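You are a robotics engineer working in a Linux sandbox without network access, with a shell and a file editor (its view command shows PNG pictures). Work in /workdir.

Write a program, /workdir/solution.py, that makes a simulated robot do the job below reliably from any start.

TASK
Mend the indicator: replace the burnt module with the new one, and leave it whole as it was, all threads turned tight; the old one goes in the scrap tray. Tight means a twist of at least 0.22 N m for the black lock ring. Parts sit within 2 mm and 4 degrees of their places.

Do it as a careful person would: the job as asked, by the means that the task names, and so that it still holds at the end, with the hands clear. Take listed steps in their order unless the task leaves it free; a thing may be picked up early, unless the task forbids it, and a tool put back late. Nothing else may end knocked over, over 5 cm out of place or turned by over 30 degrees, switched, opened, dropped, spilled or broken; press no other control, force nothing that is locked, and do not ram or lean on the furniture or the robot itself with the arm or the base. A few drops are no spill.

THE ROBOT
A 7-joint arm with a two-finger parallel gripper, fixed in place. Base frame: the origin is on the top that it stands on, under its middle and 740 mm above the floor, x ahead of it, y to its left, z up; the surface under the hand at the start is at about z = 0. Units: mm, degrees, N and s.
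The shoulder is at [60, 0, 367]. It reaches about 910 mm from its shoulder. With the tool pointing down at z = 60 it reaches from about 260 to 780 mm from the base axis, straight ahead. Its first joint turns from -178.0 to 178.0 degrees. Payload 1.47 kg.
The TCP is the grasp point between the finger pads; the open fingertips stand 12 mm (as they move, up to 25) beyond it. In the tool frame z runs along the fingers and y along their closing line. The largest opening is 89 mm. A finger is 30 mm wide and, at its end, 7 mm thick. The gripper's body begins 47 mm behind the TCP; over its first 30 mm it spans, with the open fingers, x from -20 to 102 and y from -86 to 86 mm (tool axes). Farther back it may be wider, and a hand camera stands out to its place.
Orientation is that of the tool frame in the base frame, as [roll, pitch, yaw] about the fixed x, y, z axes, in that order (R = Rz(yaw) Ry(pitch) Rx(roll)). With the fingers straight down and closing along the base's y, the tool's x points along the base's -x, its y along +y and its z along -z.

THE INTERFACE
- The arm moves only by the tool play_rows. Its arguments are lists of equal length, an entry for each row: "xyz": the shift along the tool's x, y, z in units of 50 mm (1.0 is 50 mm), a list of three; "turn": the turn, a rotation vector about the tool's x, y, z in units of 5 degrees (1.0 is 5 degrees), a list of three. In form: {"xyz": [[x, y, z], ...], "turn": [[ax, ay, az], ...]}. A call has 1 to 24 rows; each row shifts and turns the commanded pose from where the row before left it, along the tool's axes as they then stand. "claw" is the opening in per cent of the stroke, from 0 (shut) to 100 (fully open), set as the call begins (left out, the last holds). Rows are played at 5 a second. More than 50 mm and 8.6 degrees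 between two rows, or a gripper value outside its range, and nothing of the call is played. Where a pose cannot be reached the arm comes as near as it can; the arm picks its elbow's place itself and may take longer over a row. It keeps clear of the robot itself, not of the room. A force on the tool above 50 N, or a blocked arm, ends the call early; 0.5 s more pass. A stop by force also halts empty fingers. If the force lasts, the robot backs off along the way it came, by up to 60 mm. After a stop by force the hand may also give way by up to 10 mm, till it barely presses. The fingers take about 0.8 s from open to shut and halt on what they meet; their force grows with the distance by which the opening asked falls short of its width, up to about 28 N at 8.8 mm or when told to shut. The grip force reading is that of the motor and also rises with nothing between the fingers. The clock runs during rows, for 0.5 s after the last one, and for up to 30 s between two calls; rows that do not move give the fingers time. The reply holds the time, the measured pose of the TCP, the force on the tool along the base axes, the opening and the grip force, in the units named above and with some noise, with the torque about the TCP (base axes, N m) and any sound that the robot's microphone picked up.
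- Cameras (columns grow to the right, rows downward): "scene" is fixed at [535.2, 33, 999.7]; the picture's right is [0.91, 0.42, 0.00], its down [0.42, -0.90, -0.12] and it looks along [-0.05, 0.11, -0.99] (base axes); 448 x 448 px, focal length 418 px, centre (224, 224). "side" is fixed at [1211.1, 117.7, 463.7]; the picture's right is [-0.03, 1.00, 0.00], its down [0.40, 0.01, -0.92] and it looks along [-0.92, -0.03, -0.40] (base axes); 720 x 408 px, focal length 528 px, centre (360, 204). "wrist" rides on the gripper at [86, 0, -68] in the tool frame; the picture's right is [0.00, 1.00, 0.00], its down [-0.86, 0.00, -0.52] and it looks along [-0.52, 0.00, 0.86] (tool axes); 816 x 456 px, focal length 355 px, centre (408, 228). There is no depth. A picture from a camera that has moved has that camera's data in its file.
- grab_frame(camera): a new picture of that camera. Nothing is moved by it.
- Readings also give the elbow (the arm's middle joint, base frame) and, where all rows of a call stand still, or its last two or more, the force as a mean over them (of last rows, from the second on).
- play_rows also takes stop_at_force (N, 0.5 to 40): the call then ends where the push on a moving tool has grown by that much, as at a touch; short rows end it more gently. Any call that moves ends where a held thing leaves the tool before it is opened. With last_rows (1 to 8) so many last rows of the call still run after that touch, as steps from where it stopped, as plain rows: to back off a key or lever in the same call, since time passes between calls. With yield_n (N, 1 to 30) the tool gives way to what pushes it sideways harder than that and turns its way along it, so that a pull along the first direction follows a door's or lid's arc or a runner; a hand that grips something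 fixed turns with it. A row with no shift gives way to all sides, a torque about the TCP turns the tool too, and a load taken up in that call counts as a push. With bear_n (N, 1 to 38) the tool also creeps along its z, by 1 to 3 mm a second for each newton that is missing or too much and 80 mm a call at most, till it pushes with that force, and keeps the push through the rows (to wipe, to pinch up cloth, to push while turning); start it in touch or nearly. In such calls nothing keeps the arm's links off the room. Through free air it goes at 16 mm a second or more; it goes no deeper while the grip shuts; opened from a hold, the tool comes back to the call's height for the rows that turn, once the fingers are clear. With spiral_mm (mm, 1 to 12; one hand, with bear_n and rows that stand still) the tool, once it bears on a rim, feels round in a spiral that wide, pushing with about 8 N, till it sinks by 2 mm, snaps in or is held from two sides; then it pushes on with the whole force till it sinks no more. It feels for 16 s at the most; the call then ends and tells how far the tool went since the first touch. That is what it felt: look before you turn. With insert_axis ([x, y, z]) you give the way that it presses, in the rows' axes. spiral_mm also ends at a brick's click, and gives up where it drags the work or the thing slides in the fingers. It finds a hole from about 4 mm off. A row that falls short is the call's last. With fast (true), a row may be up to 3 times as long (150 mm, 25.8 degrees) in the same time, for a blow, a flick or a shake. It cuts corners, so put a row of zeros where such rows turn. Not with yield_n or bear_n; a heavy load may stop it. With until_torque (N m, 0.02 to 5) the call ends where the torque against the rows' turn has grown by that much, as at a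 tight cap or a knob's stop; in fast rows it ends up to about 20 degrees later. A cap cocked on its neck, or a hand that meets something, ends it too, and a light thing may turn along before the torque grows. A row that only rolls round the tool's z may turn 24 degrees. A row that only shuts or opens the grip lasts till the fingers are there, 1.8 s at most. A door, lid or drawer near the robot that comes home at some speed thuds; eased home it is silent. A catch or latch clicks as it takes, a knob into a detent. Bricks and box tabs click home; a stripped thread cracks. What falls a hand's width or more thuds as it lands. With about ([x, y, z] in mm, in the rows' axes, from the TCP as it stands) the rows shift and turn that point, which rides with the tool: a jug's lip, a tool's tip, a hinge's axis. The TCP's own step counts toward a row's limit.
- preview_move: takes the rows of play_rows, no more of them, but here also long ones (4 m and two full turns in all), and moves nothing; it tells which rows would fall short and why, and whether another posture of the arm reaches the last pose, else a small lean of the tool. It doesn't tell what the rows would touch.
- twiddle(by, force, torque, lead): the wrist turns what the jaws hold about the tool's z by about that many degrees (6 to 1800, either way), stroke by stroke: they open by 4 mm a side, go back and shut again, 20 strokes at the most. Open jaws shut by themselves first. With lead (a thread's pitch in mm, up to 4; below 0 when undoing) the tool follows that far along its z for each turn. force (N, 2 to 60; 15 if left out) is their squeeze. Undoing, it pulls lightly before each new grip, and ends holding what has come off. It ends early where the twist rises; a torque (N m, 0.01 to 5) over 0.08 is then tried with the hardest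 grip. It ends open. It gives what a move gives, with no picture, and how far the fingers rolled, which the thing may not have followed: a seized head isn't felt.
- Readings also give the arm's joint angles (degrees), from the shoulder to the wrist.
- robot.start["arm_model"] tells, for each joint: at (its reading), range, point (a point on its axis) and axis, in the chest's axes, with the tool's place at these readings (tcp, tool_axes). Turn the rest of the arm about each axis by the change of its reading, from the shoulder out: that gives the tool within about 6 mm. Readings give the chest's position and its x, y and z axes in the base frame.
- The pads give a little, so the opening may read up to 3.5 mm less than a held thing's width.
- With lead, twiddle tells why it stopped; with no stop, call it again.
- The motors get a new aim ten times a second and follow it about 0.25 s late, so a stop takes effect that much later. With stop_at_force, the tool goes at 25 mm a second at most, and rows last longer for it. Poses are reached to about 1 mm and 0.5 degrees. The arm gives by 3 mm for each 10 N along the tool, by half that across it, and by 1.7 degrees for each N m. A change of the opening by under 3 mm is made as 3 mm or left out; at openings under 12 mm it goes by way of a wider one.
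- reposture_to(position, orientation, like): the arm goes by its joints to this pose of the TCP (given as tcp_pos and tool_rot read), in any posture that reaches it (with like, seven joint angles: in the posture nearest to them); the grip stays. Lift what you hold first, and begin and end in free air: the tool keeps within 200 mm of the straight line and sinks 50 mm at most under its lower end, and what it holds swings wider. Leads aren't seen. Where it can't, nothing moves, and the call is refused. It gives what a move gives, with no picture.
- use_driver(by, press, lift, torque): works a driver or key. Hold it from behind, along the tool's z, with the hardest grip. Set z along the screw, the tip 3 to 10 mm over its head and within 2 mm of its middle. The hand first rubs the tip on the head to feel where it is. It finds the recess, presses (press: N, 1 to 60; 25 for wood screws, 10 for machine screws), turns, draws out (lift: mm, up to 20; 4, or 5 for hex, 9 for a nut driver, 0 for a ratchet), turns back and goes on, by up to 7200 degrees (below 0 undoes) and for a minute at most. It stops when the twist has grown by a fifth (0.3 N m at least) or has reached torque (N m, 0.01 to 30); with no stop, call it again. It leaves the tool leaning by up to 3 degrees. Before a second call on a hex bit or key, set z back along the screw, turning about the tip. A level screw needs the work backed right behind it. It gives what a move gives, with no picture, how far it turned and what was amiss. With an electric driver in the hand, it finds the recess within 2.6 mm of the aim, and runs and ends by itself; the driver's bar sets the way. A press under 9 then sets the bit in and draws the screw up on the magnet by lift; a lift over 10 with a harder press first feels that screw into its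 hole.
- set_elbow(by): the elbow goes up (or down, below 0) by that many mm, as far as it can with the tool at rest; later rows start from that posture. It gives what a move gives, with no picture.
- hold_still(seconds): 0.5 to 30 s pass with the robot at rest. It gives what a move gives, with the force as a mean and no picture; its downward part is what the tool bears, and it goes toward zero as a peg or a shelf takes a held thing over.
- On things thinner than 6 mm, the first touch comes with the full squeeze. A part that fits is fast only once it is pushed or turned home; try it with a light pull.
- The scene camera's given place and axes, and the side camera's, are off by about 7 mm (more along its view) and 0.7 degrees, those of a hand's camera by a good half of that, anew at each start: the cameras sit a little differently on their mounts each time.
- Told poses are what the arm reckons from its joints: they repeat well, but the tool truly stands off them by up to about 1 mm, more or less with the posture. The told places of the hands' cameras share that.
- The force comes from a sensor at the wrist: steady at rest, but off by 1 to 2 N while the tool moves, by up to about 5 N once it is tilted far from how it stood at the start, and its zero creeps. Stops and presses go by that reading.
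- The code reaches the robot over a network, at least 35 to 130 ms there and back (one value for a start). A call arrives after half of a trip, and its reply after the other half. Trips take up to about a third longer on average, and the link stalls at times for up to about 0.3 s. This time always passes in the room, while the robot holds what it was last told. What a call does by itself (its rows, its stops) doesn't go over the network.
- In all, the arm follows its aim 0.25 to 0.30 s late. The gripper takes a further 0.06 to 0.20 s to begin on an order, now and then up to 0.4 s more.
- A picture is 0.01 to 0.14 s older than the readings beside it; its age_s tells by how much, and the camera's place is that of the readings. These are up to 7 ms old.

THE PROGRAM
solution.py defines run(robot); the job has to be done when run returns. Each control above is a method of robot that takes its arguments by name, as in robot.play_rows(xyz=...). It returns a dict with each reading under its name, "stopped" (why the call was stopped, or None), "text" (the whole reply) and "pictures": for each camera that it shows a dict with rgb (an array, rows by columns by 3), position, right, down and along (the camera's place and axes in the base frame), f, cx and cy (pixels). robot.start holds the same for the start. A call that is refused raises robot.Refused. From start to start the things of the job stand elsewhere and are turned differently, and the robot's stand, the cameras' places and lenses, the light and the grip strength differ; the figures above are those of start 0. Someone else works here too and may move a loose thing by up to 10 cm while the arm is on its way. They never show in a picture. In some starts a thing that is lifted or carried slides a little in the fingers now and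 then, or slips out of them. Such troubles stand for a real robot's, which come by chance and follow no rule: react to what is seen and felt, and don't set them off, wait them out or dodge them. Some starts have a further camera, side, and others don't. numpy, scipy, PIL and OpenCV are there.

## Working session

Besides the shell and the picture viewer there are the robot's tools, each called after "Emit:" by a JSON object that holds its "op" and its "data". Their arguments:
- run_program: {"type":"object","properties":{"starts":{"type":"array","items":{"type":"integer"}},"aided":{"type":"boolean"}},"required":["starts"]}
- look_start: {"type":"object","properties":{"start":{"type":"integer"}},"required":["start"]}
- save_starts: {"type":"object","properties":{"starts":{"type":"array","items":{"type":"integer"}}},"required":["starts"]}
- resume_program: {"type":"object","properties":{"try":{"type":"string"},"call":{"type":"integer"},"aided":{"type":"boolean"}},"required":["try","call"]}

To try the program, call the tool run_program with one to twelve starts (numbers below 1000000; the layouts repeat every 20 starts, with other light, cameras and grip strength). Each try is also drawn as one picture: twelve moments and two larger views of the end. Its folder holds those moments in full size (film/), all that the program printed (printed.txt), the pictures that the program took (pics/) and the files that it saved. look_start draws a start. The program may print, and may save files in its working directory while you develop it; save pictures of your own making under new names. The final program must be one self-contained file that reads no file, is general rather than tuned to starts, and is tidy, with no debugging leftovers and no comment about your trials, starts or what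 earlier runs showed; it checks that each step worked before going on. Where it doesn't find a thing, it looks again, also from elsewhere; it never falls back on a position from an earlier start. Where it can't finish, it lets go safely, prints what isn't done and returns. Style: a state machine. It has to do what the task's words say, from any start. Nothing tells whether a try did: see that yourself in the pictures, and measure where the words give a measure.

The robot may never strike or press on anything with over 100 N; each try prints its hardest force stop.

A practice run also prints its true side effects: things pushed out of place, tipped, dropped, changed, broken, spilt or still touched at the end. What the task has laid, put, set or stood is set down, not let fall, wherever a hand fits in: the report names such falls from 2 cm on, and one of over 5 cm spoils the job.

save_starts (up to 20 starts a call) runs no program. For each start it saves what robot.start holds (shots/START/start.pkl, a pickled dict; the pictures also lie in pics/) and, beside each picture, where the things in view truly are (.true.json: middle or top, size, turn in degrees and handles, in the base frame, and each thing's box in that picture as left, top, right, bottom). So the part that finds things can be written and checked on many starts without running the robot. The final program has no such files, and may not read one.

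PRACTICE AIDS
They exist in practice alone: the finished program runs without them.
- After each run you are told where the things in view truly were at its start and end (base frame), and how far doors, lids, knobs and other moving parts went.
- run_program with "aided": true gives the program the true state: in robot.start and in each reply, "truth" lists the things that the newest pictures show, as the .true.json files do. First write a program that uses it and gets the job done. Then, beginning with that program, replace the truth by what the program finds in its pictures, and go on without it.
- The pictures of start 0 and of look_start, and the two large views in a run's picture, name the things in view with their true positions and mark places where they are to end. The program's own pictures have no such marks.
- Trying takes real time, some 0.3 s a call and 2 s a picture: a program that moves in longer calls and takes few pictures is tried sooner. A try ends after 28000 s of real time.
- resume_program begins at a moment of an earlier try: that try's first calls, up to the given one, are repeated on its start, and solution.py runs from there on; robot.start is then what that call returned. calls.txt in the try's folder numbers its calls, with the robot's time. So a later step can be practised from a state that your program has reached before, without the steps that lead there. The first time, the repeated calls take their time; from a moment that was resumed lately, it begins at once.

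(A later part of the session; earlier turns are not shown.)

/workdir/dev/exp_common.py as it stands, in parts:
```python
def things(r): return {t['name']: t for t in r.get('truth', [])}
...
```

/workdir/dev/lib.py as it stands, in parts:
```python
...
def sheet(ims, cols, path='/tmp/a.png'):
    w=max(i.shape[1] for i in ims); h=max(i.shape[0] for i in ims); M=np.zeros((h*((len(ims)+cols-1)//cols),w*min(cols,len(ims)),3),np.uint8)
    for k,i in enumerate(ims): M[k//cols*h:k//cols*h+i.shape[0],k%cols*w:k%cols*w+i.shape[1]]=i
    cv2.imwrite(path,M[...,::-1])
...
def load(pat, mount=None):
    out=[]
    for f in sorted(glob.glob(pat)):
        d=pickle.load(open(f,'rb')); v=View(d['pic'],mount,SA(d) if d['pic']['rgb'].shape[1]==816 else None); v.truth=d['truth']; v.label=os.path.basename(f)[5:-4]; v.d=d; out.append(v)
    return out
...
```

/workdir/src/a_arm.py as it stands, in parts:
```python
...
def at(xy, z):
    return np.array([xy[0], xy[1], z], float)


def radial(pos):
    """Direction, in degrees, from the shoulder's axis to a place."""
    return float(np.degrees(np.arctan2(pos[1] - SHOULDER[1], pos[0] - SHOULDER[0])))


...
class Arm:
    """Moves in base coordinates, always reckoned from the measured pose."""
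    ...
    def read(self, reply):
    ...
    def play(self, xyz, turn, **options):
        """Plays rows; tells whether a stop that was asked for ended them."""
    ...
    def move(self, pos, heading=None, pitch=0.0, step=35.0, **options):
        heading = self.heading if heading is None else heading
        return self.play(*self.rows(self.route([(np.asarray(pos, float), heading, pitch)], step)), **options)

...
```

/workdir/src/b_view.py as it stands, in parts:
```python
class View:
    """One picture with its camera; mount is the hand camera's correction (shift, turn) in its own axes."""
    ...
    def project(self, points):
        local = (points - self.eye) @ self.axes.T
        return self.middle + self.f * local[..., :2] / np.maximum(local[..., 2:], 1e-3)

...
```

```bash
cd /workdir && cat src/a_arm.py dev/exp_common.py > solution.py && cat >> solution.py <<'EOF'
def run(robot):
    a = Arm(robot); C = np.array(things(robot.start)['amber dome']['centre'][:2]); az = radial(C)
    a.read(robot.reposture_to(position=[C[0], C[1], 300], orientation=[180,0,az], like=[az,0,0,120,0,60,0]))
    a.move(at(C,150), 0); a.read(robot.hold_still(seconds=0.5)); cmd = np.zeros(3); L = []
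    for row, n in (([.2,0,0],25), ([-.2,0,0],25), ([0,.2,0],25), ([0,-.2,0],25), ([0,0,.4],50), ([0,0,-.4],50)):
        for k in range(n):
            a.play([[x/50 for x in row]] + [[0,0,0]]*2, [[0,0,0]]*3); cmd = cmd + row
            L.append(np.r_[cmd, a.pos, a.reply['tool_rot'], a.joints])
    np.save('sweep.npy', np.array(L))
EOF
```

```text
(no output)
```

Emit:
{"op": "run_program", "data": {"starts": [30], "aided": true}}

```text
start 30: the program ran to its end; ended at 252 s after 203 calls; force stops 0; side effects: none; picture: runs/018_start30/film.png
truly, at the start (base frame, mm): new module middle [652.0, -40.0, 11.0], turned 169.0 degrees; amber dome middle [500.0, 20.0, 65.0], turned 180.0 degrees; black lock ring middle [500.0, 20.0, 43.0], turned 180.0 degrees; scrap top [280.0, -70.0, 4.0], turned 180.0 degrees; leaflet middle [579.0, -278.0, 133.0], turned 178.0 degrees; scrap tray middle [280.0, -70.0, 10.0], turned 180.0 degrees
truly, at the end (base frame, mm): new module middle [652.0, -40.0, 11.0], turned 169.0 degrees; amber dome middle [500.0, 20.0, 65.0], turned 180.0 degrees; black lock ring middle [500.0, 20.0, 43.0], turned 180.0 degrees; scrap top [280.0, -70.0, 4.0], turned 180.0 degrees; spares tray middle [652.0, -40.0, 10.0], turned 169.0 degrees; scrap tray middle [280.0, -70.0, 10.0], turned 180.0 degrees; leaflet middle [579.0, -278.0, 133.0], turned 178.0 degrees
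```

```bash
cd /workdir && cat > /tmp/t.py <<'EOF'
import numpy as np
np.set_printoptions(precision=1,suppress=True,linewidth=200)
L=np.load('runs/018_start30/sweep.npy'); last=None
for r in L:
    if last is None or abs(r[3:6]-last[3:6]).max()>0.15 or abs(r[7:9]-last[7:9]).max()>.15: print(r[:3], r[3:6], 'err', r[3:6]-[500,20,150]-r[:3]*[1,-1,-1], r[6:9], r[9:])
    last=r
EOF
python3 /tmp/t.py
```

```text
[0.2 0.  0. ] [500.2  19.2 150.4] err [-0.  -0.8  0.4] [-179.5   -0.3    0. ] [ -6.5  12.2   8.7 135.1  -2.5  32.5   4.1]
[0.4 0.  0. ] [501.1  19.6 150.4] err [ 0.7 -0.4  0.4] [-179.5   -0.3    0. ] [ -6.5  12.3   8.7 134.9  -2.5  32.6   4.2]
[1.4 0.  0. ] [502.2  19.9 150.5] err [ 0.8 -0.1  0.5] [-179.5   -0.3    0. ] [ -6.4  12.5   8.7 134.7  -2.6  32.6   4.2]
[2.4 0.  0. ] [503.2  19.2 150.2] err [ 0.8 -0.8  0.2] [-179.5   -0.3    0. ] [ -6.5  12.7   8.7 134.5  -2.6  32.7   4.2]
[3.4 0.  0. ] [504.3  19.3 150.3] err [ 0.9 -0.7  0.3] [-179.5   -0.3    0. ] [ -6.5  12.8   8.7 134.3  -2.6  32.8   4.2]
[4.4 0.  0. ] [505.3  19.8 150.3] err [ 0.9 -0.2  0.3] [-179.5   -0.3    0. ] [ -6.4  13.    8.6 134.   -2.7  32.8   4.3]
[4. 0. 0.] [504.2  19.3 150.2] err [ 0.2 -0.7  0.2] [-179.5   -0.3    0. ] [ -6.5  12.8   8.6 134.3  -2.6  32.8   4.2]
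[3. 0. 0.] [503.3  19.1 150.2] err [ 0.3 -0.9  0.2] [-179.5   -0.3    0. ] [ -6.5  12.7   8.6 134.5  -2.6  32.7   4.2]
[1.8 0.  0. ] [502.2  18.7 150.2] err [ 0.4 -1.3  0.2] [-179.5   -0.3    0. ] [ -6.5  12.5   8.6 134.7  -2.6  32.6   4.1]
[1. 0. 0.] [501.1  19.7 150.1] err [ 0.1 -0.3  0.1] [-179.5   -0.3    0. ] [ -6.5  12.4   8.7 135.   -2.5  32.5   4.2]
[-0.   0.6  0. ] [500.3  18.4 150.1] err [ 0.3 -1.   0.1] [-179.5   -0.3    0. ] [ -6.6  12.2   8.6 135.1  -2.5  32.4   4. ]
[-0.   1.8  0. ] [500.5  17.5 150. ] err [ 0.5 -0.7  0. ] [-179.5   -0.3    0. ] [ -6.6  12.3   8.6 135.1  -2.5  32.5   3.9]
[-0.   2.8  0. ] [500.6  16.8 150.6] err [ 0.6 -0.4  0.6] [-179.5   -0.3    0. ] [ -6.7  12.2   8.6 135.1  -2.4  32.6   3.8]
[-0.   3.4  0. ] [500.9  16.  150.6] err [ 0.9 -0.6  0.6] [-179.5   -0.3    0. ] [ -6.8  12.2   8.5 135.   -2.4  32.6   3.6]
[-0.   4.4  0. ] [500.1  14.6 150.7] err [ 0.1 -1.   0.7] [-179.5   -0.3    0. ] [ -6.9  12.1   8.5 135.2  -2.4  32.5   3.4]
[-0.  4.  0.] [500.8  15.9 150.6] err [ 0.8 -0.1  0.6] [-179.5   -0.3    0. ] [ -6.8  12.2   8.5 135.   -2.4  32.6   3.6]
[-0.  3.  0.] [500.5  16.9 150.7] err [ 0.5 -0.1  0.7] [-179.5   -0.3    0. ] [ -6.7  12.2   8.6 135.1  -2.4  32.6   3.8]
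[-0.  2.  0.] [500.3  17.7 150.5] err [ 0.3 -0.3  0.5] [-179.5   -0.3    0. ] [ -6.6  12.2   8.6 135.1  -2.5  32.5   3.9]
[-0.  1.  0.] [500.3  18.7 150.6] err [ 0.3 -0.3  0.6] [-179.5   -0.3    0. ] [ -6.5  12.2   8.6 135.2  -2.5  32.5   4. ]
[-0. -0.  0.] [500.8  19.7 150.4] err [ 0.8 -0.3  0.4] [-179.5   -0.3    0. ] [ -6.4  12.3   8.7 135.   -2.5  32.6   4.2]
[-0.  -0.   0.8] [500.8  20.  149.1] err [ 0.8 -0.  -0.1] [-179.5   -0.3    0. ] [ -6.4  12.4   8.7 135.   -2.6  32.4   4.3]
[-0. -0.  2.] [500.9  19.9 148.3] err [ 0.9 -0.1  0.3] [-179.5   -0.3    0. ] [ -6.4  12.6   8.6 135.   -2.6  32.2   4.3]
[-0.  -0.   3.2] [500.1  19.6 147.3] err [ 0.1 -0.4  0.5] [-179.5   -0.3    0. ] [ -6.4  12.6   8.6 135.2  -2.6  32.    4.3]
[-0. -0.  4.] [499.9  19.6 146.2] err [-0.1 -0.4  0.2] [-179.5   -0.3    0. ] [ -6.4  12.8   8.6 135.3  -2.7  31.8   4.3]
[-0.  -0.   5.2] [499.9  19.7 145.3] err [-0.1 -0.3  0.5] [-179.5   -0.3    0. ] [ -6.4  12.9   8.6 135.3  -2.7  31.7   4.3]
[-0. -0.  6.] [500.   19.7 144.1] err [ 0.  -0.3  0.1] [-179.5   -0.3    0. ] [ -6.4  13.1   8.6 135.3  -2.8  31.5   4.4]
[-0.  -0.   7.2] [500.1  19.8 143.5] err [ 0.1 -0.2  0.7] [-179.5   -0.3    0. ] [ -6.3  13.2   8.5 135.3  -2.8  31.3   4.4]
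[-0. -0.  8.] [500.1  19.7 142. ] err [ 0.1 -0.3  0. ] [-179.5   -0.3    0. ] [ -6.3  13.4   8.5 135.3  -2.9  31.2   4.4]
[-0.  -0.   9.2] [499.9  19.8 140.9] err [-0.1 -0.2  0.1] [-179.5   -0.3    0. ] [ -6.3  13.5   8.5 135.3  -2.9  31.    4.5]
[-0.  -0.  10.4] [500.1  19.9 140.1] err [ 0.1 -0.1  0.5] [-179.5   -0.3    0. ] [ -6.3  13.7   8.5 135.3  -2.9  30.8   4.5]
[-0.  -0.  11.2] [500.   19.8 139.2] err [ 0.  -0.2  0.4] [-179.5   -0.3    0. ] [ -6.3  13.8   8.4 135.3  -3.   30.7   4.5]
[-0.  -0.  12.4] [499.9  19.8 138.1] err [-0.1 -0.2  0.5] [-179.5   -0.3    0. ] [ -6.3  14.    8.4 135.3  -3.   30.5   4.6]
[-0.  -0.  13.2] [499.9  19.7 137. ] err [-0.1 -0.3  0.2] [-179.5   -0.3    0. ] [ -6.2  14.2   8.4 135.4  -3.1  30.3   4.6]
[-0.  -0.  14.4] [500.1  19.6 136.1] err [ 0.1 -0.4  0.5] [-179.5   -0.3    0. ] [ -6.2  14.3   8.4 135.4  -3.1  30.2   4.6]
[-0.  -0.  15.2] [500.1  19.5 134.9] err [ 0.1 -0.5  0.1] [-179.5   -0.3    0. ] [ -6.2  14.5   8.3 135.4  -3.2  30.    4.7]
[-0.  -0.  16.4] [500.1  19.5 134.1] err [ 0.1 -0.5  0.5] [-179.5   -0.3    0. ] [ -6.2  14.6   8.3 135.4  -3.2  29.8   4.7]
[-0.  -0.  17.6] [500.   19.4 132.9] err [ 0.  -0.6  0.5] [-179.5   -0.3    0. ] [ -6.2  14.8   8.3 135.4  -3.3  29.7   4.7]
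[-0.  -0.  18.4] [500.3  19.7 131.8] err [ 0.3 -0.3  0.2] [-179.5   -0.3    0. ] [ -6.1  15.    8.3 135.4  -3.3  29.5   4.8]
[-0.  -0.  19.6] [500.2  19.5 130.7] err [ 0.2 -0.5  0.3] [-179.5   -0.3    0. ] [ -6.1  15.1   8.2 135.4  -3.4  29.4   4.8]
[-0.  -0.  18.8] [499.9  19.6 131.8] err [-0.1 -0.4  0.6] [-179.5   -0.3    0. ] [ -6.1  15.    8.3 135.4  -3.3  29.5   4.8]
[-0. -0. 18.] [500.1  19.7 132.8] err [ 0.1 -0.3  0.8] [-179.5   -0.3    0. ] [ -6.2  14.8   8.3 135.4  -3.3  29.7   4.7]
[-0.  -0.  16.8] [500.1  19.5 133.7] err [ 0.1 -0.5  0.5] [-179.5   -0.3    0. ] [ -6.2  14.7   8.3 135.4  -3.2  29.8   4.7]
[-0. -0. 16.] [500.2  19.6 134.6] err [ 0.2 -0.4  0.6] [-179.5   -0.3    0. ] [ -6.2  14.5   8.3 135.4  -3.2  30.    4.7]
[-0.  -0.  14.8] [500.2  19.7 135.8] err [ 0.2 -0.3  0.6] [-179.5   -0.3    0. ] [ -6.2  14.4   8.3 135.3  -3.1  30.1   4.6]
[-0. -0. 14.] [499.9  19.7 136.5] err [-0.1 -0.3  0.5] [-179.5   -0.3    0. ] [ -6.2  14.2   8.4 135.3  -3.1  30.3   4.6]
[-0.  -0.  13.2] [499.9  19.7 137.7] err [-0.1 -0.3  0.9] [-179.5   -0.3    0. ] [ -6.2  14.1   8.4 135.3  -3.   30.4   4.6]
[-0. -0. 12.] [500.   19.6 138.6] err [ 0.  -0.4  0.6] [-179.5   -0.3    0. ] [ -6.2  13.9   8.4 135.3  -3.   30.6   4.5]
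[-0.  -0.  11.2] [500.3  19.7 139.5] err [ 0.3 -0.3  0.7] [-179.5   -0.3    0. ] [ -6.2  13.8   8.4 135.3  -3.   30.7   4.5]
[-0. -0. 10.] [500.2  19.7 140.6] err [ 0.2 -0.3  0.6] [-179.5   -0.3    0. ] [ -6.3  13.7   8.4 135.3  -2.9  30.9   4.5]
[-0.  -0.   9.2] [500.4  19.5 141.4] err [ 0.4 -0.5  0.6] [-179.5   -0.3    0. ] [ -6.3  13.5   8.4 135.3  -2.9  31.1   4.4]
[-0.  -0.   8.4] [500.1  19.4 142.5] err [ 0.1 -0.6  0.9] [-179.5   -0.3    0. ] [ -6.3  13.4   8.5 135.3  -2.8  31.2   4.4]
[-0.  -0.   7.2] [500.1  19.5 143.3] err [ 0.1 -0.5  0.5] [-179.5   -0.3    0. ] [ -6.3  13.2   8.5 135.2  -2.8  31.4   4.4]
[-0.  -0.   6.4] [500.2  19.6 144.6] err [ 0.2 -0.4  1. ] [-179.5   -0.3    0. ] [ -6.3  13.1   8.5 135.2  -2.7  31.5   4.3]
[-0.  -0.   5.2] [500.   19.6 145.3] err [ 0.  -0.4  0.5] [-179.5   -0.3    0. ] [ -6.3  12.9   8.5 135.2  -2.7  31.7   4.3]
[-0.  -0.   4.4] [500.1  19.4 146.3] err [ 0.1 -0.6  0.7] [-179.5   -0.3    0. ] [ -6.3  12.8   8.5 135.2  -2.6  31.8   4.3]
[-0.  -0.   3.2] [500.1  19.7 147.2] err [ 0.1 -0.3  0.4] [-179.5   -0.3    0. ] [ -6.3  12.6   8.6 135.2  -2.6  32.    4.3]
[-0.  -0.   2.4] [500.4  19.7 148.2] err [ 0.4 -0.3  0.6] [-179.5   -0.3    0. ] [ -6.3  12.5   8.6 135.2  -2.6  32.2   4.2]
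[-0.  -0.   1.6] [500.2  19.7 149.1] err [ 0.2 -0.3  0.7] [-179.5   -0.3    0. ] [ -6.3  12.4   8.6 135.2  -2.5  32.3   4.2]
[-0.  -0.   0.4] [500.2  19.6 150.1] err [ 0.2 -0.4  0.5] [-179.5   -0.3    0. ] [ -6.4  12.2   8.6 135.1  -2.5  32.5   4.2]
```

```bash
cd /workdir
cat > /tmp/t.py <<'EOF'
exec(open('/workdir/dev/lib.py').read())
ims=[]
for s in range(20):
    d=pickle.load(open(f'/workdir/shots/{s}/start.pkl','rb')); out=[]
    for cam in ('wrist','scene'):
        v=View(d['pictures'][cam]); T={t['name']:t for t in json.load(open(f'/workdir/shots/{s}/pics/000_{cam}.true.json'))['things']}
        hsv=cv2.cvtColor(cv2.GaussianBlur(v.rgb,(0,0),1)/255,cv2.COLOR_RGB2HSV)
        for n,off in (('amber dome',(0,0,15)),('spares tray',(25,25,-6)),('scrap tray',(0,0,-6))):
            if n in T:
                p=v.project(np.array(T[n]['centre'])+off).round().astype(int)
                if 0<=p[0]<hsv.shape[1] and 0<=p[1]<hsv.shape[0]: out.append(cam[0]+n[:3]+str((hsv[p[1],p[0]]*[1,100,100]).round().astype(int)))
        if cam=='wrist':
            g=(hsv[...,0]>120)&(hsv[...,0]<200)&(hsv[...,1]>.1); out.append('mat'+str((np.percentile(hsv[g],[2,50,98],axis=0)*[1,100,100]).round().astype(int).T.tolist()))
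            ims.append(cv2.resize(v.rgb.astype(np.uint8),None,fx=.45,fy=.45,interpolation=cv2.INTER_AREA))
    print(s,' '.join(out))
sheet(ims,4)
EOF
python3 /tmp/t.py
```

```text
0 wamb[ 39  35 100] wspa[45 58 94] mat[[147, 170, 174], [13, 44, 53], [11, 50, 59]] samb[25 67 86] sspa[42 67 63] sscr[29  5 91]
1 wamb[31 87 89] wspa[45 72 69] mat[[158, 172, 182], [15, 48, 59], [7, 28, 39]] samb[29 87 84] sspa[44 69 66]
2 wamb[28 81 75] wspa[45 70 54] mat[[138, 170, 174], [12, 46, 57], [7, 31, 37]] samb[29 84 72] sspa[45 64 58] sscr[ 1 58 58]
3 wamb[29 76 92] mat[[153, 165, 169], [20, 41, 50], [24, 45, 65]] samb[26 65 82]
4 wamb[21 42 95] wspa[42 70 67] mat[[166, 172, 174], [24, 42, 52], [21, 35, 40]] samb[29 88 75] sspa[43 70 55]
5 wamb[28 53 99] wscr[360  62  76] mat[[176, 182, 199], [12, 45, 58], [10, 42, 52]] samb[28 79 86] sscr[360  66  66]
6 wamb[ 27  41 100] wspa[44 64 77] mat[[147, 170, 172], [16, 45, 56], [8, 37, 46]] samb[29 85 83] sspa[44 70 72] sscr[ 3 65 66]
7 wamb[29 60 99] mat[[160, 166, 170], [29, 40, 50], [30, 42, 47]] samb[29 87 93]
8 wamb[30 76 97] wspa[44 56 84] mat[[154, 171, 173], [12, 46, 57], [9, 42, 51]] samb[25 47 96] sspa[45 75 60] sscr[360  68  63]
9 wamb[29 79 98] wscr[ 3 73 87] mat[[163, 168, 170], [28, 44, 55], [31, 47, 57]] samb[29 95 76] sscr[ 3 74 69]
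10 wamb[ 32  83 100] mat[[173, 179, 197], [10, 47, 58], [11, 44, 68]] samb[26 65 87] sscr[ 1 65 61]
11 wamb[30 82 91] mat[[163, 174, 178], [11, 42, 54], [10, 44, 63]] samb[27 70 64]
12 wamb[27 83 87] wspa[43 73 78] mat[[168, 171, 174], [31, 46, 56], [29, 38, 48]] samb[28 84 86] sspa[43 64 82]
13 wamb[28 73 90] mat[[168, 176, 187], [12, 45, 56], [9, 40, 53]] samb[29 85 65] sscr[ 3 46 34]
14 wamb[30 82 93] mat[[163, 170, 173], [16, 45, 54], [13, 34, 46]] samb[21 54 23]
15 wamb[26 57 94] wspa[46 68 77] mat[[154, 172, 176], [15, 48, 57], [9, 39, 44]] samb[27 60 58] sspa[45 68 62]
16 wamb[29 89 72] wspa[45 63 40] mat[[154, 169, 174], [15, 50, 61], [11, 25, 32]] samb[27 84 51] sspa[44 74 41] sscr[ 3 75 57]
17 wamb[27 58 92] wspa[44 70 67] mat[[141, 166, 169], [16, 44, 57], [10, 34, 44]] samb[30 51 92] sspa[42 70 52] sscr[ 3 67 54]
18 wamb[28 78 76] mat[[157, 174, 177], [14, 45, 56], [7, 32, 44]] samb[23 50 78] sscr[197   7  77]
19 wamb[30 87 79] mat[[178, 180, 195], [14, 53, 64], [15, 26, 46]] samb[29 89 83] sscr[ 1 71 71]
```

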